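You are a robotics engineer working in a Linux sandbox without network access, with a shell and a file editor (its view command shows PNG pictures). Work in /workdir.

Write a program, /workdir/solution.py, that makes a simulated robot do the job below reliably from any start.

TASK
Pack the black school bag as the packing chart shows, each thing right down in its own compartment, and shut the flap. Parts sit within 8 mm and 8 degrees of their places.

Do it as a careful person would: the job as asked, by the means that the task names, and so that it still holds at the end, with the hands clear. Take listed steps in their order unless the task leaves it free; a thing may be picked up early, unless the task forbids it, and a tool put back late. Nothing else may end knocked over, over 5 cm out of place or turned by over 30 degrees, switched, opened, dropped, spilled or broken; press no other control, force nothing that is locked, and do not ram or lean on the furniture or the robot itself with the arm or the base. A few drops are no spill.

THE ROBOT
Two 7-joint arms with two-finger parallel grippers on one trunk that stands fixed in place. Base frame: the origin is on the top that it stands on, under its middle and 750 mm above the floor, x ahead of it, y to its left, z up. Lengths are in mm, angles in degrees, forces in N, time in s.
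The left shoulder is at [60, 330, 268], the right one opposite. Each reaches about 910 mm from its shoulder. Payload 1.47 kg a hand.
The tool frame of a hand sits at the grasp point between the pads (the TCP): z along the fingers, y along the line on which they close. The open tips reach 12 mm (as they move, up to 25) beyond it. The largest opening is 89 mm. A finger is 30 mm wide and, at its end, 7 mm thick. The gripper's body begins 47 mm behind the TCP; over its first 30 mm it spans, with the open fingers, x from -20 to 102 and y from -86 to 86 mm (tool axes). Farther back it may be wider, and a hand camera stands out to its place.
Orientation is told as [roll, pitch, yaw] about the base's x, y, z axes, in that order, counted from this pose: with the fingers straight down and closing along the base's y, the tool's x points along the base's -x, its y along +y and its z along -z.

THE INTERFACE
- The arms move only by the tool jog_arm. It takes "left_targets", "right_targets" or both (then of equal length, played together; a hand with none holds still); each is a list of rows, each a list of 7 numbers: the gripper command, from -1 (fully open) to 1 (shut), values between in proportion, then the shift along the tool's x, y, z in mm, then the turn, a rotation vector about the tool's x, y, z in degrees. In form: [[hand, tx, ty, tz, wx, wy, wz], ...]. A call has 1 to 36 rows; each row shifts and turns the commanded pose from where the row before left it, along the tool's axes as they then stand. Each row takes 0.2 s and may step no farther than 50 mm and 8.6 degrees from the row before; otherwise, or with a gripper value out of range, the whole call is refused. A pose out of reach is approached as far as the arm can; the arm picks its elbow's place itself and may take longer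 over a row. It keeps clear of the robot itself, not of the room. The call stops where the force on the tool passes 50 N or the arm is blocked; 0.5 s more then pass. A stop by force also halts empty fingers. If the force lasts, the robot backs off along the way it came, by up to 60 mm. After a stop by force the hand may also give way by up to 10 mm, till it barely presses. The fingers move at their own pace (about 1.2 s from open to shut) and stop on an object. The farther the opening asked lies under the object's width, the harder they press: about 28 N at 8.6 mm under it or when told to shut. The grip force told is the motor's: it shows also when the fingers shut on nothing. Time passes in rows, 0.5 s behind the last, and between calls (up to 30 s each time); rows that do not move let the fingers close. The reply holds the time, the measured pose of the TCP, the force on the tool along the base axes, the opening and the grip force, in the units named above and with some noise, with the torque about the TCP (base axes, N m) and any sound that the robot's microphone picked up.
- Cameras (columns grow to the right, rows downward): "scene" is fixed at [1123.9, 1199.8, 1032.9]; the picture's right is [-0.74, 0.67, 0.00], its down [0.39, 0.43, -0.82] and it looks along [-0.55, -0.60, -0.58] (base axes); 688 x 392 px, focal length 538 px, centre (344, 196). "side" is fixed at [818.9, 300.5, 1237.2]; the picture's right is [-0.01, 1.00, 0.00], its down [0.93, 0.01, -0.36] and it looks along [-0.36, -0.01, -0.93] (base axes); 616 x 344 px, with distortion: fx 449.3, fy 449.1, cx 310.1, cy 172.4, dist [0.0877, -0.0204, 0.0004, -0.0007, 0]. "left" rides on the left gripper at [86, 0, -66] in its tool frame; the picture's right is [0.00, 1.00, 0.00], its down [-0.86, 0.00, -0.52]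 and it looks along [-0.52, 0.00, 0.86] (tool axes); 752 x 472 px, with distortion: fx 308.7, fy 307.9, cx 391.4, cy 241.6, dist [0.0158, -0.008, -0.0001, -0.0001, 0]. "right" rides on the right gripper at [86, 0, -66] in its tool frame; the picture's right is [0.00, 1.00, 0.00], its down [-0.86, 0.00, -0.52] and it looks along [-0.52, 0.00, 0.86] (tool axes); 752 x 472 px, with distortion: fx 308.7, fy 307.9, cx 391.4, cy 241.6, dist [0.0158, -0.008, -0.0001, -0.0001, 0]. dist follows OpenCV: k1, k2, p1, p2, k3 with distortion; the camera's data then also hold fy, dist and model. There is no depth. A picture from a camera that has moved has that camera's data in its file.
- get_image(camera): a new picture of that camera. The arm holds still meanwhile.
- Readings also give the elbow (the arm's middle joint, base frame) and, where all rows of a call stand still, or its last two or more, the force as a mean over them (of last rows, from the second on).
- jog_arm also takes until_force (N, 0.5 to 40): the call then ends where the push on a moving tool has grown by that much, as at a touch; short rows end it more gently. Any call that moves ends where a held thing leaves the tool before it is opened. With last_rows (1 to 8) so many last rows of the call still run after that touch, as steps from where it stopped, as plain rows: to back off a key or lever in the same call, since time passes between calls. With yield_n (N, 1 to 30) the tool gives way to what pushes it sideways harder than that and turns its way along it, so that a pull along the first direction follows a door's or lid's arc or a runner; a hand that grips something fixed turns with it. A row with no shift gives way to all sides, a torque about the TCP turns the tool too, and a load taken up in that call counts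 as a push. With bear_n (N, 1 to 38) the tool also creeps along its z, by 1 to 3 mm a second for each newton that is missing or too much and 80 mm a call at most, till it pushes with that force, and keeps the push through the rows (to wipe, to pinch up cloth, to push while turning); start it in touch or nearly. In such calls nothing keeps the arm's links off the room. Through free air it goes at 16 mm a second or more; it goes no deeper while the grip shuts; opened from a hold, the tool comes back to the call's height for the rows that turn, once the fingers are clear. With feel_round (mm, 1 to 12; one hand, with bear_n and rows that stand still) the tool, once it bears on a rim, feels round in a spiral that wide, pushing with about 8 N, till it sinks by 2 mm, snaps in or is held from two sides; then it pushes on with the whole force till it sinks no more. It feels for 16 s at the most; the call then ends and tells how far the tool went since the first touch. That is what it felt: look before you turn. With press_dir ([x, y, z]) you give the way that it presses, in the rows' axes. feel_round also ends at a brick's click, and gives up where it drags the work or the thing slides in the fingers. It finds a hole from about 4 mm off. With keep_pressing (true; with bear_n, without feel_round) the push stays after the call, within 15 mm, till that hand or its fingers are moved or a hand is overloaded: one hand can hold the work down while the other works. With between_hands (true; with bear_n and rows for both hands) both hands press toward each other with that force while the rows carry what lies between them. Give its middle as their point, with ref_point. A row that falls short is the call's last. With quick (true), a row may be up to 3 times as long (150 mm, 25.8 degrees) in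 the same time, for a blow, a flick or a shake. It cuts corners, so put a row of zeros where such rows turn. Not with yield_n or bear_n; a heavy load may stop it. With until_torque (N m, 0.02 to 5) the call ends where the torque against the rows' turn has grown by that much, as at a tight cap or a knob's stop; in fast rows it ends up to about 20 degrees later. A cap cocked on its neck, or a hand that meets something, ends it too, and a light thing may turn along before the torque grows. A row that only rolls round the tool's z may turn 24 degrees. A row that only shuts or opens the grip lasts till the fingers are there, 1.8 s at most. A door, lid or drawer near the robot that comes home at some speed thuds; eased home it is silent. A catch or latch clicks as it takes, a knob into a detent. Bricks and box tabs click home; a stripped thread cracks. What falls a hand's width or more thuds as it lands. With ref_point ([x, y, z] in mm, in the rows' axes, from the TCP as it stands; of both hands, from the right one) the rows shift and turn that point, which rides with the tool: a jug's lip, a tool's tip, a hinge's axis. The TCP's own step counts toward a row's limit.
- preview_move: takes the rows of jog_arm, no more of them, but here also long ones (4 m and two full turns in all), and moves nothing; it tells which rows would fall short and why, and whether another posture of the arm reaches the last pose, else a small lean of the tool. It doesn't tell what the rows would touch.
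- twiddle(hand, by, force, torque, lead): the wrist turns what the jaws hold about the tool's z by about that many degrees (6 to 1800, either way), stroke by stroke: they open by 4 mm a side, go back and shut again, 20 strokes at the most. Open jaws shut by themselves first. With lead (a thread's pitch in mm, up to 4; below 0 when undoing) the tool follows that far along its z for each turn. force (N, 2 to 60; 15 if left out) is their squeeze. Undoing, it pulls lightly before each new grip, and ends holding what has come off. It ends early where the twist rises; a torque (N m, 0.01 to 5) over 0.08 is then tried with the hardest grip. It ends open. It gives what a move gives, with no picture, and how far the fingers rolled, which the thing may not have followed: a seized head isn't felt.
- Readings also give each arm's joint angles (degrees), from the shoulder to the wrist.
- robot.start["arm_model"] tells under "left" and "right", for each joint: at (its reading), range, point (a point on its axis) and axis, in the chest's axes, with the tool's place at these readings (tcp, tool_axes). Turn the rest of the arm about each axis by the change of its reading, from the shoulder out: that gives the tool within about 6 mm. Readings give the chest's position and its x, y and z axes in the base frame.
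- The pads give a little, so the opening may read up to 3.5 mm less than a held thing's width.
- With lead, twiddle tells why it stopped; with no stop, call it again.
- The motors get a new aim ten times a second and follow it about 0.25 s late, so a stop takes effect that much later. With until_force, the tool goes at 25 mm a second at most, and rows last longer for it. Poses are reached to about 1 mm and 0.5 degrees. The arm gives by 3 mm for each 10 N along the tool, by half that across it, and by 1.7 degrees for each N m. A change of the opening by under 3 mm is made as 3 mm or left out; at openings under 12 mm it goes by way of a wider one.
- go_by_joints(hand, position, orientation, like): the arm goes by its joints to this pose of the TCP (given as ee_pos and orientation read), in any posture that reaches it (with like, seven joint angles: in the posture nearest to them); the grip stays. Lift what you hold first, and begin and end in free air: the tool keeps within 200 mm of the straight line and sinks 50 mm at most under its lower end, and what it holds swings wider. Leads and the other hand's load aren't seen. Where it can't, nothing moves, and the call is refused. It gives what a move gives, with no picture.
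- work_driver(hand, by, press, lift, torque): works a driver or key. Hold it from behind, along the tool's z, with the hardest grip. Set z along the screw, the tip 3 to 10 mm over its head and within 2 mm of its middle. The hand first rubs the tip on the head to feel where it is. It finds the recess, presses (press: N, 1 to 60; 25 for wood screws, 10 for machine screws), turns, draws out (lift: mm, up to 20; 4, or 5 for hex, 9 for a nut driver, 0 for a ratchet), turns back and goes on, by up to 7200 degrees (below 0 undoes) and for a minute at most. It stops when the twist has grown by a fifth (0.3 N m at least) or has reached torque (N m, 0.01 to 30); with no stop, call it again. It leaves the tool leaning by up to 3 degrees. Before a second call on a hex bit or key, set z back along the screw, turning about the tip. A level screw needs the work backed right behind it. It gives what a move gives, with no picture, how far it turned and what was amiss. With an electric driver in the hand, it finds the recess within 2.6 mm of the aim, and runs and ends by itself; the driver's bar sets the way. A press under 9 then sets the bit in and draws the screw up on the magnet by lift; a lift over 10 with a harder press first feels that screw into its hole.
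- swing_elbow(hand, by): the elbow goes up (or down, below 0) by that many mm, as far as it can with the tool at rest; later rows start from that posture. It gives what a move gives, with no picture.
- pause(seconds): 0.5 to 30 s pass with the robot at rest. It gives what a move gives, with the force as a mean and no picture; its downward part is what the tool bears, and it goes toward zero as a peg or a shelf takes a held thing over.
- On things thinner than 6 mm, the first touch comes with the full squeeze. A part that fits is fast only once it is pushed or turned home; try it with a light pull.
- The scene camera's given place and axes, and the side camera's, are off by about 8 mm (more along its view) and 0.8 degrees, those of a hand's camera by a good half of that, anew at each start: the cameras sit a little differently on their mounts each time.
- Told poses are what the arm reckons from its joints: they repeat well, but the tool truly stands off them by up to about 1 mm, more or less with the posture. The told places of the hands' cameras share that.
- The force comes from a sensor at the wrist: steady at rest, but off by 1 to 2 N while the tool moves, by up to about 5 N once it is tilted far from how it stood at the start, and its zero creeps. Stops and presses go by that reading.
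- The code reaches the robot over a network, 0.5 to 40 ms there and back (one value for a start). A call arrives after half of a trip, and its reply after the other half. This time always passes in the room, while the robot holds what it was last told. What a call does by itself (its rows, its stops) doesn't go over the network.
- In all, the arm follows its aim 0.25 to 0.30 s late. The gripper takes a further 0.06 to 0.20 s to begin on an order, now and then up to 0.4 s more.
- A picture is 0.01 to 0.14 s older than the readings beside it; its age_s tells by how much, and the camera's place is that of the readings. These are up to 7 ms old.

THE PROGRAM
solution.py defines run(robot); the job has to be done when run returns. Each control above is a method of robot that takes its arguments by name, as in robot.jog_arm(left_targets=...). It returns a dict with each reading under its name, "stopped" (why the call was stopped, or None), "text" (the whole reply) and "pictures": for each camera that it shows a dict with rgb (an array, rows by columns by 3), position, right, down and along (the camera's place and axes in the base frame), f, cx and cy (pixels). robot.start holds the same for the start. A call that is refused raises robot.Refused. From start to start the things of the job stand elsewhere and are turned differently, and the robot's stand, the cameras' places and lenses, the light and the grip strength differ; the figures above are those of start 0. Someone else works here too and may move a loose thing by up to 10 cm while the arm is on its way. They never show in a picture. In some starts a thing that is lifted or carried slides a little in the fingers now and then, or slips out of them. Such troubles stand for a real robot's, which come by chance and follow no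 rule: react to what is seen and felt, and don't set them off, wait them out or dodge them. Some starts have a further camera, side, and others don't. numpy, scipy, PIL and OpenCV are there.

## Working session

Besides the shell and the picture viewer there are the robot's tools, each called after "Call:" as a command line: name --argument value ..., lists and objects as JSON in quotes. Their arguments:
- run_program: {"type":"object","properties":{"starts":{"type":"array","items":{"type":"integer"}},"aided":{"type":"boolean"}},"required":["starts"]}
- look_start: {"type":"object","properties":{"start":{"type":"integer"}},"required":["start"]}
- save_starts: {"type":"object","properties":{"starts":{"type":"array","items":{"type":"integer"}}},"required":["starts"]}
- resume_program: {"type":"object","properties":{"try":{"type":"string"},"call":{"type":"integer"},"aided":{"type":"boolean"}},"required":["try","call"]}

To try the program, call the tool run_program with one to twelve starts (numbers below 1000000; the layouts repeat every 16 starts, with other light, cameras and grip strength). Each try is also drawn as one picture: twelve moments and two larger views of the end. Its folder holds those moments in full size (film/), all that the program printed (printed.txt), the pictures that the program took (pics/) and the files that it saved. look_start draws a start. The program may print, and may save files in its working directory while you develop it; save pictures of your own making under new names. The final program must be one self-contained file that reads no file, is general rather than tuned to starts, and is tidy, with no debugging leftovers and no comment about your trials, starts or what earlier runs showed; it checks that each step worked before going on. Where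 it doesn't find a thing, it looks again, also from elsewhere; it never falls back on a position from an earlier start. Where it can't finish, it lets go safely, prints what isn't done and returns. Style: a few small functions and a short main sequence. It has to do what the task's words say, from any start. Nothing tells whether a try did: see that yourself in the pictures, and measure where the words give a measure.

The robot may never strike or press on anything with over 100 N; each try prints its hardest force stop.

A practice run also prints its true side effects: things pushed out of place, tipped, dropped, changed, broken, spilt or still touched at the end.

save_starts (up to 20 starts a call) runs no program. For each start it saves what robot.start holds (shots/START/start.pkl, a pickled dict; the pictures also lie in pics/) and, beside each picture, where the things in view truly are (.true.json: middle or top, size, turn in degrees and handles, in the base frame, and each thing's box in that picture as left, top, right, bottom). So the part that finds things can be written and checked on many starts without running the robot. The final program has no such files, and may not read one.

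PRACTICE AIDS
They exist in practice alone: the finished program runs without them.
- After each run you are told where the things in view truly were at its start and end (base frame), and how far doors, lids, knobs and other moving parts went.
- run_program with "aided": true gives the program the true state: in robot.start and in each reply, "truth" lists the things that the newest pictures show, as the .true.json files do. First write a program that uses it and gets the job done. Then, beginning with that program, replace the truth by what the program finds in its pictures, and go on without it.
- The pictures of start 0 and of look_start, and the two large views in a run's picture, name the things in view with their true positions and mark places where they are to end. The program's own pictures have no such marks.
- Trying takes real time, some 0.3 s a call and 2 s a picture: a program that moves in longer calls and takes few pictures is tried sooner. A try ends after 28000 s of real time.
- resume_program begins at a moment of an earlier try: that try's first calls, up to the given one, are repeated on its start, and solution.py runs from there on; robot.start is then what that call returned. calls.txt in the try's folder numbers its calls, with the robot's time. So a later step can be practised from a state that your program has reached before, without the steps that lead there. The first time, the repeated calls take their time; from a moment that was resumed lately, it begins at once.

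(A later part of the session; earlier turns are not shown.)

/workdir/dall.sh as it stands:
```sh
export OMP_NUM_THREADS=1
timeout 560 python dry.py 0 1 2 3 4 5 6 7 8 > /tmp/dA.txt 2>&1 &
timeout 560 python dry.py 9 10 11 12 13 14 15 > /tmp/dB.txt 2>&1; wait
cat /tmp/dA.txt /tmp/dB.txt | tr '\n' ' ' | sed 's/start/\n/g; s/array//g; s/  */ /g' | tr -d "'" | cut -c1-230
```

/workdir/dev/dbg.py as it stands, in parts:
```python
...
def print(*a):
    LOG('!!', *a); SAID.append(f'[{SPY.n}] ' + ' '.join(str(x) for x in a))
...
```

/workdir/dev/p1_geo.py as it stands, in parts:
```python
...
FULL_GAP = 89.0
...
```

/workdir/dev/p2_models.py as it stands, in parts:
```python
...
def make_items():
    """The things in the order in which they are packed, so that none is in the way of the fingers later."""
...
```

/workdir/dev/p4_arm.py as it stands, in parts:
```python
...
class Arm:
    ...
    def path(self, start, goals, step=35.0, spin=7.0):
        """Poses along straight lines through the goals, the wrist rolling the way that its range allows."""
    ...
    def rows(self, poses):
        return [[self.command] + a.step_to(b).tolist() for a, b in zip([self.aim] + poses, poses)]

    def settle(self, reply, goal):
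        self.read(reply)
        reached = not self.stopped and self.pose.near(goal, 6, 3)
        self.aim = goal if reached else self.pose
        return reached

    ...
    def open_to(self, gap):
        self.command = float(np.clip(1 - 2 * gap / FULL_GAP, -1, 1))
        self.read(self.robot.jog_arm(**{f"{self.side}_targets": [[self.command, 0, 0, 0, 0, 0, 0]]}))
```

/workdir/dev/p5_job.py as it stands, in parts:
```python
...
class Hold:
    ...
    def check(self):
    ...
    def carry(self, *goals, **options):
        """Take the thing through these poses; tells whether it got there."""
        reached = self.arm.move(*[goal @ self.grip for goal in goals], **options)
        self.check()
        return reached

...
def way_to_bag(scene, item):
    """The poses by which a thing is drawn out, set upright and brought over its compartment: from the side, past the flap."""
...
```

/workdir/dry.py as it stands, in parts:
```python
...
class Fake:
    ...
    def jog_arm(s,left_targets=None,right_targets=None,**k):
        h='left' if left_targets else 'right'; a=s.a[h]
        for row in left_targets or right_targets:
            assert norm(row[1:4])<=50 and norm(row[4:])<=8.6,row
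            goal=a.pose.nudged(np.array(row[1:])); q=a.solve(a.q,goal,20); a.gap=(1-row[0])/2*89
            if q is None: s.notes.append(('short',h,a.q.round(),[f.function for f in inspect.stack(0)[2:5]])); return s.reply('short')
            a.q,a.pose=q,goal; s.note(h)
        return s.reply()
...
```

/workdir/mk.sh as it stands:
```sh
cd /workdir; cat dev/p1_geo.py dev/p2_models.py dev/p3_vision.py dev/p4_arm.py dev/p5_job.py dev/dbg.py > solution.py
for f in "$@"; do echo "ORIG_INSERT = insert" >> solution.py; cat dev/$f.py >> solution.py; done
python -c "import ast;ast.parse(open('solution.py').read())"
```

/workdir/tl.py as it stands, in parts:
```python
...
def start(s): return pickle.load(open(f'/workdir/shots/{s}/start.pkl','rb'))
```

```bash
cd /workdir && cat dev/p5_job.py
```

```text
# ---------------------------------------------------------------- finding ways and things

class Scene:
    """The arms and what is known of the things on the desk."""

    def __init__(self, robot):
        self.robot = robot
        self.left, self.right = Arm(robot, "left"), Arm(robot, "right")
        self.bag, self.items = Bag(), make_items()
        self.flap = Flap(self.bag)
        self.things, self.packed = [self.bag, self.flap] + self.items, []

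    def other(self, arm):
        return self.right if arm is self.left else self.left

    def nearer(self, point):
        return self.left if point[1] > (self.bag.pose.p[1] if self.bag.pose else 0) else self.right

    def place(self, item):
        return self.bag.pose @ item.place

    def holds(self, item):
        """Whether the thing was last seen right down in its compartment."""
        if not item.pose:
            return False
        seat = self.place(item).inv() @ item.pose
        return norm(seat.p) < 7 and abs(seat.R[2, 2]) > np.cos(np.radians(6))

    def obstacles(self, arm, *but):
        other = self.other(arm)
        known = [thing.solids() for thing in self.things if thing.pose and thing not in (arm.load, *but)]
        racked = [item.home for item in self.items if item.home and self.nearer(item.home.p) is self.right]
        rack = [solids(home.at_height(0), ((-24, -62, 0), (24, 62, 56))) for home in racked]
        return np.vstack([ROOM, other.links(other.q), other.hand(), *known, *rack] + [UNSEEN] * (not self.bag.pose))

    def picture(self, arm):
        other = self.other(arm)
        blockers = np.vstack([solids(arm.pose, hand_boxes(arm.gap)[:-1], 2.0), other.hand(), other.links(other.q)])
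        return View(self.robot.get_image(camera=arm.side)["pictures"][arm.side], arm.mount, blockers)

    def starts(self, arm, routes, gap, *but):
        """The postures from which the arm can follow these routes (poses and a tag), each with the room that it leaves."""
        obstacles = self.obstacles(arm, *but)
        for goals, tag in routes:
            poses = arm.path(goals[0], goals, 50, 12)
            if all(clearance(solids(pose, hand_boxes(min(gap, FULL_GAP))), obstacles) > 1 for pose in poses):
                rooms = ((arm.room_along(q, poses, obstacles), q) for q in arm.postures(poses[0]))
                yield from ((room, q, goals[0], tag) for room, q in rooms if room > 0)

    def passable(self, *what):
        return any(room > 12 for room, *_ in islice(self.starts(*what), 80))

    def enter(self, arm, routes, gap, *but):
        """Swing to the start of the first route that leaves ample room, or else the most; gives its tag."""
        obstacles, options = self.obstacles(arm), []
        for room, q, pose, tag in islice(self.starts(arm, routes, gap, *but), 80):
            for way in ([q], [arm.lifted(arm.q), arm.lifted(q), q]):
                legs = [arm.room_swinging(a, b, obstacles) for a, b in zip([arm.q] + way, way)]
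                options.append((min(room, *legs) - len(way), way, pose, tag))
                if min(legs) > min(room, 28):
                    break
            if options[-1][0] > 26:
                break
        for room, way, pose, tag in sorted(options, key=lambda option: -option[0])[:3]:
            if room > 0 and all(arm.swing(arm.chain(q)[0], q) for q in way[:-1]) and arm.swing(pose, way[-1]):
                return tag
        raise Trouble(f"the {arm.side} arm finds no free way")

    def face(self, arm, target, azimuth, elevation, distance):
        """Bring the hand's camera to where it sees the target from about that side."""
        changes = product((0, 50, 110), (0, 12), (0, 15, -15, 35, -35))
        self.enter(arm, [([viewpoint(target, azimuth + a, elevation + e, distance + d)], None) for d, e, a in changes], FULL_GAP)

    def look(self, arm, *where):
        self.face(arm, *where)
        return self.picture(arm)

    def watch(self, arm):
        """Put this hand where it sees the bag's mouth and leaves it free for the other."""
        if not (arm.post and arm.post.near(arm.pose, 2, 2)):
            self.face(arm, self.bag.pose @ (10, 0, 215), self.bag.pose.yaw - 48 * arm.sense, 28, 330)
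            arm.post = arm.pose

    def track_bag(self, views):
        """Keep up with the bag and what is in it, in case it has been moved."""
        bag, stood = self.bag, self.bag.pose
        seen = follow(views, bag, self.things, grid((30, 2), (30, 2), 0, 0, 0, (6, 1)), bag.nudge) > 0.25
        if not (seen or recognise(views, bag, self.things)):
            bag.pose = stood
            raise Trouble("the bag is not where it was seen")
        if bag.pose.near(stood, 2.2, 0.7):
            bag.pose = stood
        for item in self.packed:
            item.pose = self.place(item)


def find_bag(scene):
    """Look down on the desk from one side after another till the bag is found."""
    for arm, *where in ((scene.left, -80, 88, 440), (scene.left, 0, 88, 440), (scene.right, -90, 58, 470), (scene.left, 80, 88, 440)):
        if recognise([scene.look(arm, np.array([370, 200, 100]), *where)], scene.bag, scene.things):
            return
    raise Trouble("the bag was not found")


def calibrate(scene):
    """Learn from pictures of the bag how the hand cameras sit on their mounts."""
    bag, views = scene.bag, []
    upright = ((-90, 82), (0, 70), (90, 75)), ((-90, 70), (-20, 78), (90, 88))
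    tipped = ((-100, 82), (180, 62), (110, 60)), ((-100, 60), (-170, 55), (110, 85))
    for arm, sides in zip((scene.left, scene.right), upright if bag.stands else tipped):
        arm.mount = Mount()
        for azimuth, elevation in sides:
            views.append(scene.look(arm, bag.pose @ (20, -30 * arm.sense, 120), bag.pose.yaw + azimuth, elevation, 290))
            line_up(views[-1], bag, scene.things)
        scene.watch(arm)
    fit(views, {bag: bag.freedom}, scene.things, calibrate=True)
    if support(views, bag, scene.things) < 0.55:
        raise Trouble("the pictures of the bag do not agree")


def look_round(scene, spot, distance, count):
    """Pictures of a spot on the desk from so many sides, as far as the nearer arm reaches them."""
    arm, views = scene.nearer(spot), []
    scene.watch(scene.other(arm))
    arm.open_to(FULL_GAP)
    for azimuth, elevation in ((0, 68), (-90, 82), (50, 55), (90, 62), (-40, 75)):
        with suppress(Trouble):
            views.append(scene.look(arm, spot, azimuth * arm.sense, elevation, distance))
        if len(views) == count:
            break
    if len(views) < 2:
        raise Trouble(f"the {arm.side} camera cannot be brought round")
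    return views


def survey(scene):
    """Find the bag and get a first idea of where the things stand beside it."""
    for arm in (scene.left, scene.right):
        arm.rise(420)
    if scene.bag.pose:
        scene.watch(scene.right)
    find_bag(scene)
    calibrate(scene)
    for count, side in product((2, 4), (Y, -Y)):
        if not all(item.pose for item in scene.items):
            views = look_round(scene, scene.bag.pose.p + 320 * side + (40, 0, 100), 330, count)
            for item in scene.items:
                if not item.pose and recognise(views, item, scene.things):
                    item.home = item.pose


def look_closely(scene, item, views=()):
    """Look at the thing where it was last seen; gives the pictures if it is there."""
    views = [*views, *look_round(scene, item.pose.at_height(min(165, item.top)).p, 260, 2)]
    return views if recognise(views, item, scene.things) else None


def search(scene, item):
    """Look for the thing, however it may have fallen, round where it was last seen and then all over the desk."""
    for spot in ([item.pose.at_height(110).p] if item.pose else []) + [np.array([380, y, 110]) for y in (560, -120, 220)]:
        views = look_round(scene, spot, 340, 4)
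        if recognise(views, item, scene.things, spot) and (views := look_closely(scene, item, views)):
            item.home = item.home or item.pose
            return views
    item.pose = None
    raise Trouble(f"the {item.name} was not found")


# ---------------------------------------------------------------- handling the things

CARRY_HEIGHT = 200.0        # of the bottom of a carried thing
ENTRY_HEIGHT = 136.0        # of its bottom, just over the dividers
GRIP_DEPTH = 20.0


class Hold:
    """A thing between the fingers; grip is the tool's pose in the thing's frame. After trouble it is put back."""

    def __init__(self, scene, arm, item, width):
        self.scene, self.arm, self.item, self.width, self.origin = scene, arm, item, width, item.pose
        arm.open_to(0)
        arm.load, self.grip = item, item.pose.inv() @ arm.pose
        self.check()

    def __enter__(self):
        return self

    def __exit__(self, *trouble):
        if self.arm.load:
            self.carry(aloft(self.item, self.item.pose), aloft(self.item, self.origin))
            self.set_down(self.origin, 18)

    def let_go(self, slack):
        self.arm.load = None
        self.arm.open_to(self.width + slack)

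    def check(self):
        arm, item = self.arm, self.item
        item.pose = arm.pose @ self.grip.inv()
        if abs(arm.gap + 1 - self.width) > 4 or "left the tool" in str(arm.stopped):
            item.pose = Pose(item.pose.at_height(self.origin.p[2]).p, self.origin.R)
            self.let_go(8)
            arm.withdraw(400)
            raise Trouble(f"the {item.name} is not in the fingers")

    def carry(self, *goals, **options):
        """Take the thing through these poses; tells whether it got there."""
        reached = self.arm.move(*[goal @ self.grip for goal in goals], **options)
        self.check()
        return reached

    def regard(self, with_bag=True):
        """See anew how the thing hangs in the fingers and where the bag stands."""
        scene, item, axes = self.scene, self.item, self.arm.pose.R
        views = [scene.picture(scene.other(self.arm)), scene.picture(self.arm)]
        sliding = give(3, 0.5, 3, 0.3, 2, 0.3, axes=axes)
        follow(views, item, scene.things, grid((24, 2), 0, (20, 2), 0, (15, 1.5), 0), sliding, axes)
        if with_bag:
            scene.track_bag(views)
            fit(views, {item: sliding, scene.bag: 400 * scene.bag.nudge}, scene.things, spreads=(1, 1))
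        self.grip = item.pose.inv() @ self.arm.pose

    def set_down(self, pose, slack):
        """Lower the thing onto this place till it bears, and let go."""
        self.carry(pose.raised(15), step=5, until_force=5)
        self.carry(self.item.pose.raised(-30), step=2, until_force=3)
        self.let_go(slack)
        self.arm.move(self.arm.aim.raised(60), step=20)
        self.arm.rise(330)


def take(scene, arm, item, views, grip, width, slack=20, side=Z):
    """Come at the thing from that side, looking on the way whether it is still there, and grip it."""
    arm.open_to(width + slack)
    for distance in (GRIP_DEPTH + 25, 0):
        views = views + [scene.picture(arm)]
        follow(views[-1:], item, scene.things, grid((4, 1), (4, 1), 0, 0, 0, 0), item.freedom)
        there = support(views[-1:], item, scene.things) > 0.25
        fit(views, {item: item.freedom}, scene.things)
        goal = (item.pose @ grip).shifted(side * distance)
        if not (there and (arm.move(goal) if distance else arm.feel(goal))):
            arm.move(arm.aim.shifted(side * 60))
            arm.rise(330)
            raise Trouble(f"the {item.name} is not where it was seen")
    return Hold(scene, arm, item, width)


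def set_up_bag(scene):
    """Take the bag by two of its dividers and stand it upright, with its flap clear of the left shoulder."""
    arm, bag, width = scene.right, scene.bag, 23
    corners = np.array(list(product((-59, 82), (-154, 154), (0,))))

    def carried(grip):
        x = bag.pose.p[0] + 30 if bag.stands else 365
        begin, end = bag.pose @ grip, Pose((x, bag.pose.p[1], 0), turn(Z * bag.pose.yaw)) @ grip
        way = [hand @ grip.inv() for hand in [begin] + arm.path(begin, [end], 30, 12)]
        return [pose.raised(12 - (pose @ corners)[:, 2].min()) for pose in way]

    def routes():
        for lean, yaw in product((0, 14, 24), (-90, 90)):
            grip = hand_pose((22.2, -28, 93), yaw, lean) @ Pose(-Z * tip_reach(width))
            yield [pose @ grip for pose in (bag.pose @ Pose(Z * 110), bag.pose, *carried(grip))], grip
    grip = scene.enter(arm, routes(), width + 8, bag, scene.flap)
    hold = take(scene, arm, bag, [], grip, width, 8, bag.pose.R[:, 2])
    way = carried(hold.grip)
    hold.carry(*way, step=10, spin=4)
    hold.set_down(way[-1].at_height(-10), 8)
    bag.pose = Pose(bag.pose.at_height(0).p, turn(Z * bag.pose.yaw))


def prepare(scene):
    """Get to know the scene, and see to it that the bag stands where it can be packed."""
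    survey(scene)
    shoulder = scene.left.points[0]
    if not scene.bag.stands or clearance(balls([shoulder], [30]), scene.flap.solids()) < 50:
        set_up_bag(scene)
        survey(scene)
    if not scene.bag.stands:
        raise Trouble("the bag does not stand")


def stand_up(scene, arm, item, views):
    """Take a lying thing by its top end and stand it on the other, if possible on the flat ground where it was first seen."""
    lying = item.pose
    up = unit(lying.R[2] * (1, 1, 0)) if item.round else np.round(lying.R[2] * (1, 1, 0))
    across = np.cross(up, Z)
    width = item.width if item.round else abs(across) @ item.size
    spots = [item.home @ (Z * shift) for shift in ((45, 0, -45) if item.home.R[2, 2] < 0.5 else (0,))]
    spots += sorted(grid((100, 50), (550, 50), 0) + (370, 250, 0), key=lambda spot: norm(spot - lying.p))[:30]

    def ways_to_it():
        for lean in np.radians((22, 18, 14, 10, 7, 30)):
            fingers = -np.sin(lean) * Z - np.cos(lean) * up
            tips = Z * (item.size[2] / 2 - 26) + up * max(-3, abs(up) @ item.size / 2 - 31)
            grip = Pose(tips, np.array([np.cross(across, fingers), across, fingers]).T) @ Pose(-Z * tip_reach(width))
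            route = [lying.raised(height) @ grip for height in (130, 0, 290)], grip
            if scene.passable(arm, [route], width + 20, item) and scene.passable(arm, ways_down(grip), width + 18, item):
                yield route

    def ways_down(grip):
        for spot, yaw in product(spots, (-45, -60, 135, -70, 120, -90, 90, -135, 45, 180, 0)):
            standing = Pose(spot, turn(Z * yaw) @ np.array([up, -across, Z])).at_height(5 + item.size[2] / 2)
            if clearance(solids(standing, item.boxes), scene.obstacles(arm, item)[1:]) > 25:
                yield [standing.raised(200) @ grip, standing @ grip], standing
    with take(scene, arm, item, views, scene.enter(arm, ways_to_it(), width + 20, item), width) as hold:
        hold.carry(lying.raised(290), step=25)
        standing = scene.enter(arm, ways_down(hold.grip), width + 18)
        hold.carry(standing.raised(60))
        hold.regard(with_bag=False)
        hold.set_down(standing, 18)


def aloft(item, pose):
    return pose.at_height(CARRY_HEIGHT + item.size[2] / 2)


def way_to_bag(scene, item):
    """The poses by which a thing is drawn out, set upright and brought over its compartment: from the side, past the flap."""
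    place, face = scene.place(item), item.pose.R[:, 0]
    drawn = item.pose.shifted(60 * unit(Z - face * face[2] * (abs(face[2]) < 0.6)))
    high = drawn.at_height(CARRY_HEIGHT + norm(item.size) / 2)
    lifted = [aloft(item, drawn)] if item.stands else [high, Pose(high.p, place.R)]
    beside = place @ Pose(Y * 0.75 * (place.inv() @ item.pose).p[1])
    return [drawn, *lifted, aloft(item, beside), aloft(item, place)]


def release_height(scene, arm, item, grip):
    """How far over its place the thing has to be let go, for the fingers to stay clear."""
    hand, obstacles = scene.place(item) @ grip, scene.obstacles(arm, item)
    return next((h for h in range(90) if clearance(solids(hand.raised(h), hand_boxes(item.width + 7)), obstacles) > 2.5), 90)


def pick(scene, arm, item, views):
    """Take the thing by its top, as near the middle as there is room. Of a fallen box, either end may serve as the top."""
    def routes(shift):
        for lean, yaw in product((0, 14, -14, 27, -27, 45, -45), (0, 180, 90, -90) if item.round else (-90, 90)):
            grip = hand_pose((0, shift, item.size[2] / 2 - GRIP_DEPTH), yaw, lean) @ Pose(-Z * tip_reach(item.width))
            height = release_height(scene, arm, item, grip)
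            if height < 60 and clearance(solids(grip, hand_boxes(item.width)[-3:]), solids(Pose(), item.boxes)) > 2:
                way = item.pose @ Pose(Z * 110), item.pose, *way_to_bag(scene, item), scene.place(item).raised(height + 1)
                yield [pose @ grip for pose in way], grip
    seen, grip = item.pose, None
    for shift, item.pose in product(item.size[1] * np.array([0, 0.18, -0.18, 0.36, -0.36]), item.likes(seen)):
        with suppress(Trouble):
            grip = scene.enter(arm, routes(shift), item.width + 7, item)
        if grip:
            return take(scene, arm, item, views, grip, item.width, 20 if item.stands else 9, item.pose.R[:, 2])
    item.pose = seen
    raise Trouble(f"the {item.name} lies where it cannot be gripped")


def lower(scene, hold, aside):
    """Feel the held thing down into its compartment; tells whether it went in."""
    item = hold.item

    def over(bottom):
        return (scene.place(item) @ Pose(aside)).at_height(bottom + item.size[2] / 2)
    hold.regard()
    hold.carry(over(CARRY_HEIGHT - 10))
    if not hold.carry(over(ENTRY_HEIGHT), step=5, until_force=5):
        return False
    hold.regard()
    last = scene.place(item).raised(release_height(scene, hold.arm, item, hold.grip) or -2)
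    for goal, step in ((over(ENTRY_HEIGHT - 8), 3), (over(ENTRY_HEIGHT - 42), 2.5), (last, 5)):
        if not hold.carry(goal, step=step, until_force=5):
            break
    return item.pose.p[2] < last.p[2] + 12


def insert(scene, hold):
    """Bring the held thing into its compartment and let go."""
    arm, item = hold.arm, hold.item
    drawn, *way = way_to_bag(scene, item)
    hold.carry(drawn, step=15)
    hold.carry(*way)
    for aside in ((0, 0, 0), (0, 0, 0), (1.5, 0, 0), (-1.5, 0, 0), (0, 2, 0), (0, -2, 0), (3, 0, 0), (-3, 0, 0)):
        if lower(scene, hold, aside):
            hold.let_go(7)
            arm.move(arm.aim.raised(40), step=10)
            arm.rise(330)
            arm.open_to(FULL_GAP)
            return
        hold.carry(aloft(item, item.pose), step=10)
    raise Trouble(f"the {item.name} does not go into its compartment")


def seated(scene, arm, item):
    """Look whether the thing has gone right down."""
    views = [scene.picture(scene.other(arm)), scene.picture(arm)]
    scene.track_bag(views)
    item.pose = scene.place(item)
    steps, play = grid((4, 1), (6, 1.5), (30, 2), 0, 0, 0), give(2, 2, 3, 1, 1, 1)
    return follow(views, item, scene.things, steps, play, scene.bag.pose.R) > 0.35 and scene.holds(item)


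def pack(scene, item):
    """Find the thing, stand it up if it lies, and put it into its compartment."""
    views = item.pose and not item.handled and look_closely(scene, item) or search(scene, item)
    item.handled = True
    if abs(item.pose.R[2, 2]) < 0.5 and item.size[1] < FULL_GAP - 6:
        stand_up(scene, scene.nearer(item.pose.p), item, views)
        views = look_closely(scene, item)
        if not (views and item.stands):
            raise Trouble(f"the {item.name} does not stand")
    if not scene.holds(item):
        arm = scene.nearer(item.pose.p)
        scene.watch(scene.other(arm))
        with pick(scene, arm, item, views) as hold:
            insert(scene, hold)
        if not seated(scene, arm, item):
            raise Trouble(f"the {item.name} is not seen down in its compartment")
    scene.packed.append(item)


def flap_is_open(scene):
    scene.watch(scene.left)
    view, flap = scene.picture(scene.left), scene.flap
    flap.angle = OPEN
    seen = coverage([view], [likeness(view.colour, flap.colours)], flap.pose.p[None], *flap.marks(flap.pose.R))[0] > 0.4
    flap.angle = OPEN * seen
    return seen


def lead_flap(scene):
    """Take the flap's right edge loosely between the fingers, lead it down and slip out from under it."""
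    arm, bag = scene.right, scene.bag

    def routes():
        for lean, radius in product((-45, -39, -33, -28), (80, 70)):
            corners = [HINGE + turn(-Y * angle) @ (radius, -147, 0) - 3 * Z for angle in np.linspace(OPEN + 7, 30, 7)]
            held = [bag.pose @ hand_pose(corner, 90, lean) @ Pose((15, 0, -tip_reach(FULL_GAP))) for corner in corners]
            beside = [pose.shifted(bag.pose.R @ (0, -35, 0)) for pose in held]
            yield [beside[0].raised(120), beside[0], *held, beside[-1]], [beside[0], *held]
    arm.open_to(FULL_GAP)
    beside, *held = scene.enter(arm, routes(), FULL_GAP, scene.flap)
    if arm.move(beside):
        arm.move(*held, step=8, until_force=15)
        arm.move(arm.aim.shifted(bag.pose.R @ (0, -35, 0)), step=10)
    arm.rise(350)


def press_flap(scene):
    """Press lightly on the flap; tells whether it lies right down."""
    arm, tips = scene.right, tip_reach(0)
    spots = [scene.bag.pose @ hand_pose((65, -70, HINGE[2] + tips + 1.5), yaw) for yaw in (90, -90, 0, 180)]
    arm.open_to(0)
    spot = scene.enter(arm, [([pose.raised(110), pose.raised(5)], pose) for pose in spots], 0)
    arm.feel(spot.raised(-6), force=8)
    down = arm.pose.p[2] < spot.p[2] + 3
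    arm.rise(330)
    return down


def shut_flap(scene):
    """Bring the flap down, and make sure that its catch has taken."""
    scene.right.heard.clear()
    if flap_is_open(scene):
        lead_flap(scene)
    if flap_is_open(scene) or not ("click" in str(scene.right.heard) or press_flap(scene)):
        raise Trouble("the flap is not shut")


def attempt(step, *arguments):
    """Try a step a few times; tells whether it worked."""
    for _ in range(3):
        try:
            step(*arguments)
            return True
        except Trouble as trouble:
            print(f"{step.__name__}: {trouble}")
    return False


def run(robot):
    scene = Scene(robot)
    if not attempt(prepare, scene):
        return print("Not done: nothing is packed.")
    for item in scene.items * 2:
        item in scene.packed or attempt(pack, scene, item)
    unpacked = [item.name for item in scene.items if item not in scene.packed]
    if unpacked:
        return print("Not done: the flap is open, and not packed are:", ", ".join(unpacked))
    print("Done." if attempt(shut_flap, scene) else "Not done: the flap is not shut.")
```

```bash
cd /workdir && cat dry.py dev/dbg.py dev/drop1.py lg.sh; time sh dall.sh
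```

```text
import sys,time,pickle
for f in ('p1_geo','p2_models','p3_vision','p4_arm','p5_job'): exec(open(f'/workdir/dev/{f}.py').read())
import tl
np.set_printoptions(precision=0,suppress=True,linewidth=200)
NAMES={'pencil tin':'small pencil tin','teal flask':'small teal flask','document case':'frosted document case'}
def tpose(t):
    if 'bag' in t['name']: return Pose(t['centre'],turn(Z*(t['yaw']-90))@turn(-Y*t['tilt'])) @ Pose(-Z*87)
    if 60<t.get('tilt',0)<120: return Pose(t['centre'],turn(Z*(t['yaw']-180))@np.array([-Z,-X,Y]).T)
    return Pose(t['centre'],turn(Z*(t['yaw']-90)))
class Fake:
    class Refused(Exception): pass
    def __init__(s,n):
        s.start=tl.start(n); s.T={k:tpose(t) for k,t in tl.truth(n).items() if 'flap' not in k}; s.a={h:Arm(s,h) for h in('left','right')}; s.n=0; s.worst=(99,); s.notes=[]
    def reply(s,stopped=None):
        r={'stopped':stopped,'heard':None,'text':''}; s.n+=1
        for h,a in s.a.items():
            r.update({h+'_ee_pos':a.pose.p,h+'_orientation':Rotation.from_matrix(a.pose.R@DOWN).as_euler('xyz',degrees=True),h+'_joint angles':a.q,h+'_finger_gap':a.gap,h+'_finger_force':0})
        return r
    def note(s,h):
        arm=getattr(SC,h); ob=SC.obstacles(arm,*SC.items)
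        c=clearance(s.a[h].links(s.a[h].q),ob)
        if c<s.worst[0] and SC.bag.pose: s.worst=(round(c),h,s.a[h].q.round(),[f.function for f in inspect.stack(0)[3:7]])
    def jog_arm(s,left_targets=None,right_targets=None,**k):
        h='left' if left_targets else 'right'; a=s.a[h]
        for row in left_targets or right_targets:
            assert norm(row[1:4])<=50 and norm(row[4:])<=8.6,row
            goal=a.pose.nudged(np.array(row[1:])); q=a.solve(a.q,goal,20); a.gap=(1-row[0])/2*89
            if q is None: s.notes.append(('short',h,a.q.round(),[f.function for f in inspect.stack(0)[2:5]])); return s.reply('short')
            a.q,a.pose=q,goal; s.note(h)
        return s.reply()
    def go_by_joints(s,hand,position,orientation,like):
        a=s.a[hand]; a.q=np.array(like); a.pose=Pose(position,Rotation.from_euler('xyz',orientation,degrees=True).as_matrix()@DOWN); s.note(hand); return s.reply()
import inspect
Scene.picture=lambda s,a:None
def recognise(V,t,o,near=None):
    if t.pose is None: t.pose=R.T[NAMES.get(t.name,t.name)]@Pose(R=turn(Z*25*getattr(t,'round',0)))
    elif t.name!='school bag' and t.pose.R[2,2]>.9 and t.pose.p[2]<t.size[2]/2: t.pose=t.pose.at_height(t.size[2]/2+4)
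    return True
follow=support=lambda *a,**k:1
fit=line_up=lambda *a,**k:None
def _chk(s): s.item.pose=s.arm.pose@s.grip.inv()
Hold.check=_chk
def flap_is_open(s):
    s.watch(s.left); s.nf=getattr(s,'nf',0)+1; s.flap.angle=150*(s.nf==1); return s.nf==1
_S=Scene.__init__
def init(s,r):
    global SC; SC=s; _S(s,r)
Scene.__init__=init
_E=Scene.enter
def enter(s,arm,routes,gap,*but):
    t0=time.time(); n=R.n; who=inspect.stack(0)[1].function; cnt=[0]
    def counted():
        for r in routes: cnt[0]+=1; yield r
    tag=_E(s,arm,counted(),gap,*but)
    if VERB and (who!='face' or R.n-n>1 or cnt[0]>1): print('  ',who,arm.side,'routes',cnt[0],'swings',R.n-n,'q',arm.q.round(),'t',round(time.time()-t0,1))
    return tag
Scene.enter=enter
_L=lower
def lower(s,h,a):
    print(h.item.name[:2],release_height(s,h.arm,h.item,h.grip),end=' '); return _L(s,h,a)
if __name__=='__main__':
    VERB='v' in sys.argv
    for n in [int(a) for a in sys.argv[1:] if a!='v']:
        R=Fake(n); t0=time.time(); print('start',n,end=' '); run(R); print('   calls',R.n,'cpu',round(time.time()-t0),'worst',R.worst[0],R.worst[3][:3],[(n[1],n[2],n[3]) for n in R.notes])


import pickle, time, inspect, builtins
np.set_printoptions(precision=1, suppress=True, linewidth=250)
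DEBUG = False
LINES, RECS, SAID = [], [], []
NAMES = {'pencil tin': 'small pencil tin', 'teal flask': 'small teal flask', 'document case': 'frosted document case'}
def LOG(*a): LINES.append(' '.join(str(x) for x in a))
def print(*a):
    LOG('!!', *a); SAID.append(f'[{SPY.n}] ' + ' '.join(str(x) for x in a))
def show(p): return p and f"{p.p} {turn_of(p.R)}"
class Spy:
    def __init__(s, r): s.r, s.start, s.Refused, s.truth, s.n, s.seen = r, r.start, r.Refused, {t['name']: t for t in r.start.get('truth', [])}, 0, []
    def __getattr__(s, name):
        def f(**kw):
            try: rep = getattr(s.r, name)(**kw)
            except s.Refused as e:
                LOG('  REFUSED', name, str(e)[:200]); raise
            s.n += 1
            s.seen = rep.get('truth', [])
            for t in s.seen:
                o = s.truth.get(t['name']); s.truth[t['name']] = t
                if o and (np.linalg.norm(np.subtract(o['centre'], t['centre'])) > 2 or abs(o.get('yaw', 0) - t.get('yaw', 0)) > 2):
                    LOG('     T', t['name'], '->', t['centre'], t.get('yaw'), t.get('tilt'), t.get('now', ''))
            if name != 'get_image' and 'time' in rep:
                s.time = rep['time']
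                sides = [h for h in ('left', 'right') if h + '_targets' in kw or kw.get('hand') == h]
                extra = [str(rep['stopped'])[:90]] if rep.get('stopped') else []
                extra += [l[:120] for l in rep['text'].split('\n') if not l.startswith(('hardest', 'left_', 'right_', 'chest', 'time', 'left j', 'right j', 'stop'))]
                if 'leant' in rep['text']: SAID.append(f'[{s.n}] ' + str([l for l in extra if 'leant' in l]))
                LOG(f'  [{s.n}] {rep["time"]} {name[:4]}', *[f'{h[0].upper()} {rep[h + "_ee_pos"]} {rep[h + "_orientation"]} F{rep[h + "_contact_force"]} gap {rep[h + "_finger_gap"]}/{rep[h + "_finger_force"]:.0f} q{[round(a) for a in rep[h + "_joint angles"]]}' for h in sides], extra or '')
            return rep
        return f
def ERR(t):
    x = SPY.truth.get(NAMES.get(t.name, t.name))
    if not (x and t.pose): return ''
    c = t.pose @ (0, 0, 87) if t.name == 'school bag' else t.pose.p
    return f"err {c - x['centre']} yaw {x['yaw']} tilt {x['tilt']}"
def wrapf(owner, name, after):
    g = globals(); old = g[name] if owner is None else getattr(owner, name)
    def f(*a, **k):
        r = old(*a, **k); after(r, *a); return r
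    f.__name__ = name
    g.__setitem__(name, f) if owner is None else setattr(owner, name, f)
def _rec(v, scene, arm):
    st = [f.function for f in inspect.stack(0)[1:12] if f.function not in ('f', '<listcomp>')]
    RECS.append(dict(call=SPY.n, side=arm.side, stack=st, blockers=v.blockers, told=(v.told.p, v.told.R), tool=(arm.pose.p, arm.pose.R), gap=arm.gap,
        poses={t.name: (t.pose.p, t.pose.R) for t in scene.things if t.pose}, truth=SPY.seen, mount=arm.mount))
    v.n = SPY.n
wrapf(Scene, 'picture', _rec)
def sups(V, t, o): return [f'{v.n}:{support([v], t, o):.2f}' for v in V]
wrapf(None, 'recognise', lambda r, V, t, o, *a: LOG('recognise', t.name, r, round(t.merit, 2), show(t.pose), sups(V, t, o) if t.pose else '', ERR(t)))
wrapf(None, 'follow', lambda r, V, t, o, *a: LOG('follow', inspect.stack(0)[2].function, t.name, round(r, 2), show(t.pose), sups(V, t, o), ERR(t)))
wrapf(None, 'calibrate', lambda r, s: LOG('calibrated', round(SUP[0], 2), show(s.bag.pose), ERR(s.bag), s.left.mount.step, s.right.mount.step))
wrapf(None, 'lower', lambda r, s, h, a: (LOG('lower', h.item.name, r, s.place(h.item).step_to(h.item.pose), ERR(h.item)), r or SAID.append(f'[{SPY.n}] blocked {h.item.name}')))
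wrapf(None, 'seated', lambda r, s, a, t: LOG('seated', t.name, r, s.place(t).step_to(t.pose), ERR(t)))
wrapf(None, 'flap_is_open', lambda r, s: LOG('flap open', r, COV[0].round(2).tolist(), SPY.truth.get('school bag flap', {}).get('now')))
SUP, COV = [0], [0]
wrapf(None, 'coverage', lambda r, *a: COV.__setitem__(0, r))
wrapf(None, 'support', lambda r, *a: SUP.__setitem__(0, r))
_regard = Hold.regard
def regard(h, **k):
    before = h.item.pose; _regard(h, **k); LOG('regard', h.item.name, 'slide', before.step_to(h.item.pose), ERR(h.item), 'bag', ERR(h.scene.bag))
Hold.regard = regard
_run = run
def run(robot):
    global SPY
    SPY = Spy(robot); LINES.clear(); RECS.clear(); SAID.clear(); t0 = time.process_time()
    try: _run(SPY)
    finally:
        for r in RECS: r['mount'] = (r['mount'].step, r['mount'].information)
        pickle.dump(RECS, open('recs.pkl', 'wb')); open('log.txt', 'w').write('\n'.join(LINES) + '\n')
        builtins.print(' | '.join(SAID)[-700:], f'cpu {time.process_time() - t0:.0f}')


# practice only: let each thing go somewhere on its way, photograph where it lands, go on with the next
import zlib
def insert(scene, hold):
    arm, item = hold.arm, hold.item
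    if item.name not in DROP: return _insert(scene, hold)
    way = way_to_bag(scene, item)
    hold.carry(item.pose.raised(60), step=15)
    poses = arm.path(arm.aim, [g @ hold.grip for g in way])
    up = len(arm.path(arm.aim, [way[0] @ hold.grip]))
    k = up + int(RNG.integers(0, 6)); rows = arm.rows(poses)[:k + 2]
    for r in rows[k:]: r[0] = 1 - 2 * (item.width + 14) / FULL_GAP
    arm.settle(arm.robot.jog_arm(**{arm.side + '_targets': rows}), poses[:k + 2][-1])
    arm.load = None; arm.open_to(item.width + 14); arm.withdraw(400)
    at = (poses[:k + 1][-1] @ hold.grip.inv()); went = np.linalg.norm((at.p - way[0].p)[:2]); item.pose = at.at_height(item.size[2] / 2)
    arm.open_to(FULL_GAP)
    for where in ((0, 68), (-90 * arm.sense, 82), (90 * arm.sense, 62), (50 * arm.sense, 55)):
        try: scene.look(arm, item.pose.at_height(90).p, *where, 300)
        except Trouble: pass
    t = SPY.truth[NAMES.get(item.name, item.name)]
    print('DROP', item.name[:6], round(went), [int(c) for c in t['centre']], int(t['yaw']), t['tilt'])
    item.pose = None
    raise Stop
class Stop(Exception): pass
_insert = ORIG_INSERT
def _run(robot):
    global RNG, DROP
    RNG = np.random.default_rng(zlib.crc32(robot.start['pictures']['left']['rgb'].tobytes()))
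    scene = Scene(robot); attempt(prepare, scene)
    names = [i.name for i in scene.items]
    DROP = [names[RNG.integers(0, 3)], names[RNG.integers(3, 8)]]
    for item in scene.items:
        try: pack(scene, item)
        except Stop:
            if item.name == DROP[1]: return
        except Trouble as e: print(e)
#!/bin/sh
# lg.sh run from to [width]
python - "$@" <<'PY'
import sys,re
run,a,b=sys.argv[1],int(sys.argv[2]),int(sys.argv[3]); w=int(sys.argv[4]) if len(sys.argv)>4 else 170; n=0
for l in open(f'/workdir/runs/{run}/log.txt'):
    m=re.match(r'  \[(\d+)\]',l)
    if m: n=int(m.group(1))
    if a<=n<=b: print(re.sub(r'\s+',' ',re.sub(r'(?<=\d)\.\d(?=[,\]])','',l) if m else l).replace(', ',',')[:w])
PY

 0 te 41 re 0 fl 0 pe 0 gr 5 be 17 wh 17 do 37 Done. calls 194 cpu 16 worst 7 [feel, take, stand_up] [] 
 1 te 36 re 0 fl 0 pe 0 gr 5 be 17 wh 17 do 40 Done. calls 195 cpu 15 worst 8 [enter, enter, face] [] 
 2 te 32 re 2 fl 0 pe 0 gr 5 be 17 wh 17 do 37 Done. calls 218 cpu 14 worst 10 [let_go, set_down, stand_up] [] 
 3 te 32 re 0 fl 0 pe 0 gr 5 be 17 wh 17 do 37 Done. calls 194 cpu 13 worst 7 [enter, enter, face] [] 
 4 te 36 re 0 fl 0 pe 0 gr 5 be 21 wh 21 do 40 Done. calls 193 cpu 26 worst 9 [enter, enter, face] [] 
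 5 te 41 re 2 fl 0 pe 0 gr 5 be 17 wh 17 do 37 Done. calls 217 cpu 35 worst 3 [enter, enter, face] [(left, ([ 6., -17., 0., 117., 0., 80., -174.]), [rise, survey, prepare]), (right, ([ 56., 35., -1., 41., 0., 104., -46.]), [rise, 
 6 te 36 re 0 fl 0 pe 0 gr 5 be 17 wh 17 do 37 Done. calls 193 cpu 13 worst 4 [carry, set_down, stand_up] [] 
 7 te 41 re 0 fl 0 pe 0 gr 5 be 17 wh 17 do 37 Done. calls 194 cpu 8 worst 7 [carry, set_down, stand_up] [] 
 8 te 41 re 0 fl 0 pe 0 gr 5 be 17 wh 17 do 40 Done. calls 194 cpu 8 worst 5 [carry, set_down, stand_up] [] 
 9 te 41 re 0 fl 0 pe 0 gr 5 be 21 wh 21 do 40 Done. calls 193 cpu 39 worst 8 [carry, set_down, stand_up] [(right, ([ -19., 42., 51., 38., -33., 109., -169.]), [rise, survey, prepare])] 
 10 te 32 re 0 fl 0 pe 0 gr 5 be 17 wh 17 do 37 Done. calls 194 cpu 13 worst 5 [let_go, set_down, stand_up] [] 
 11 te 36 re 0 fl 0 pe 0 gr 5 be 17 wh 17 do 40 Done. calls 193 cpu 18 worst 5 [let_go, set_down, stand_up] [] 
 12 te 32 re 2 fl 0 pe 0 gr 5 be 17 wh 17 do 37 Done. calls 219 cpu 15 worst 7 [enter, enter, face] [(right, ([ 56., 35., -0., 46., 0., 99., -48.]), [rise, survey, prepare])] 
 13 te 32 re 0 fl 0 pe 0 gr 5 be 17 wh 17 do 37 Done. calls 194 cpu 19 worst 9 [enter, enter, face] [] 
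 14 te 41 re 0 fl 0 pe 0 gr 5 be 17 wh 17 do 37 Done. calls 194 cpu 10 worst 5 [let_go, set_down, stand_up] [] 
 15 te 32 re 0 fl 0 pe 0 gr 5 be 17 wh 17 do 37 Done. calls 196 cpu 14 worst 8 [let_go, set_down, stand_up] [] 
real	2m28.299s
user	4m32.311s
sys	0m0.325s
```

```bash
cd /workdir && cat > dev/drop1.py <<'EOF'


# practice only: let one thing go somewhere on its way, then go on as usual
import zlib
def insert(scene, hold):
    arm, item = hold.arm, hold.item
    if item.name not in DROP: return _insert(scene, hold)
    DROP.remove(item.name)
    drawn, *way = way_to_bag(scene, item)
    hold.carry(drawn, step=15)
    poses = arm.path(arm.aim, [g @ hold.grip for g in way])
    up = len(arm.path(arm.aim, [way[0] @ hold.grip]))
    k = int(RNG.integers(1, up + 3)); rows = arm.rows(poses)[:k + 2]
    for r in rows[k:]: r[0] = 1 - 2 * (item.width + 14) / FULL_GAP
    arm.settle(arm.robot.jog_arm(**{arm.side + '_targets': rows}), poses[:k + 2][-1])
    arm.open_to(item.width + 14)
    print('DROP', item.name[:6], k, up)
    hold.check()
_insert = ORIG_INSERT
_run0 = _run
def _run(robot):
    global RNG, DROP
    RNG = np.random.default_rng(zlib.crc32(robot.start['pictures']['left']['rgb'].tobytes()))
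    names = [i.name for i in make_items()]
    DROP = [names[RNG.integers(0, 4)], names[RNG.integers(4, 8)]]
    _run0(robot)
EOF
sh mk.sh drop1
```

```text
(no output)
```

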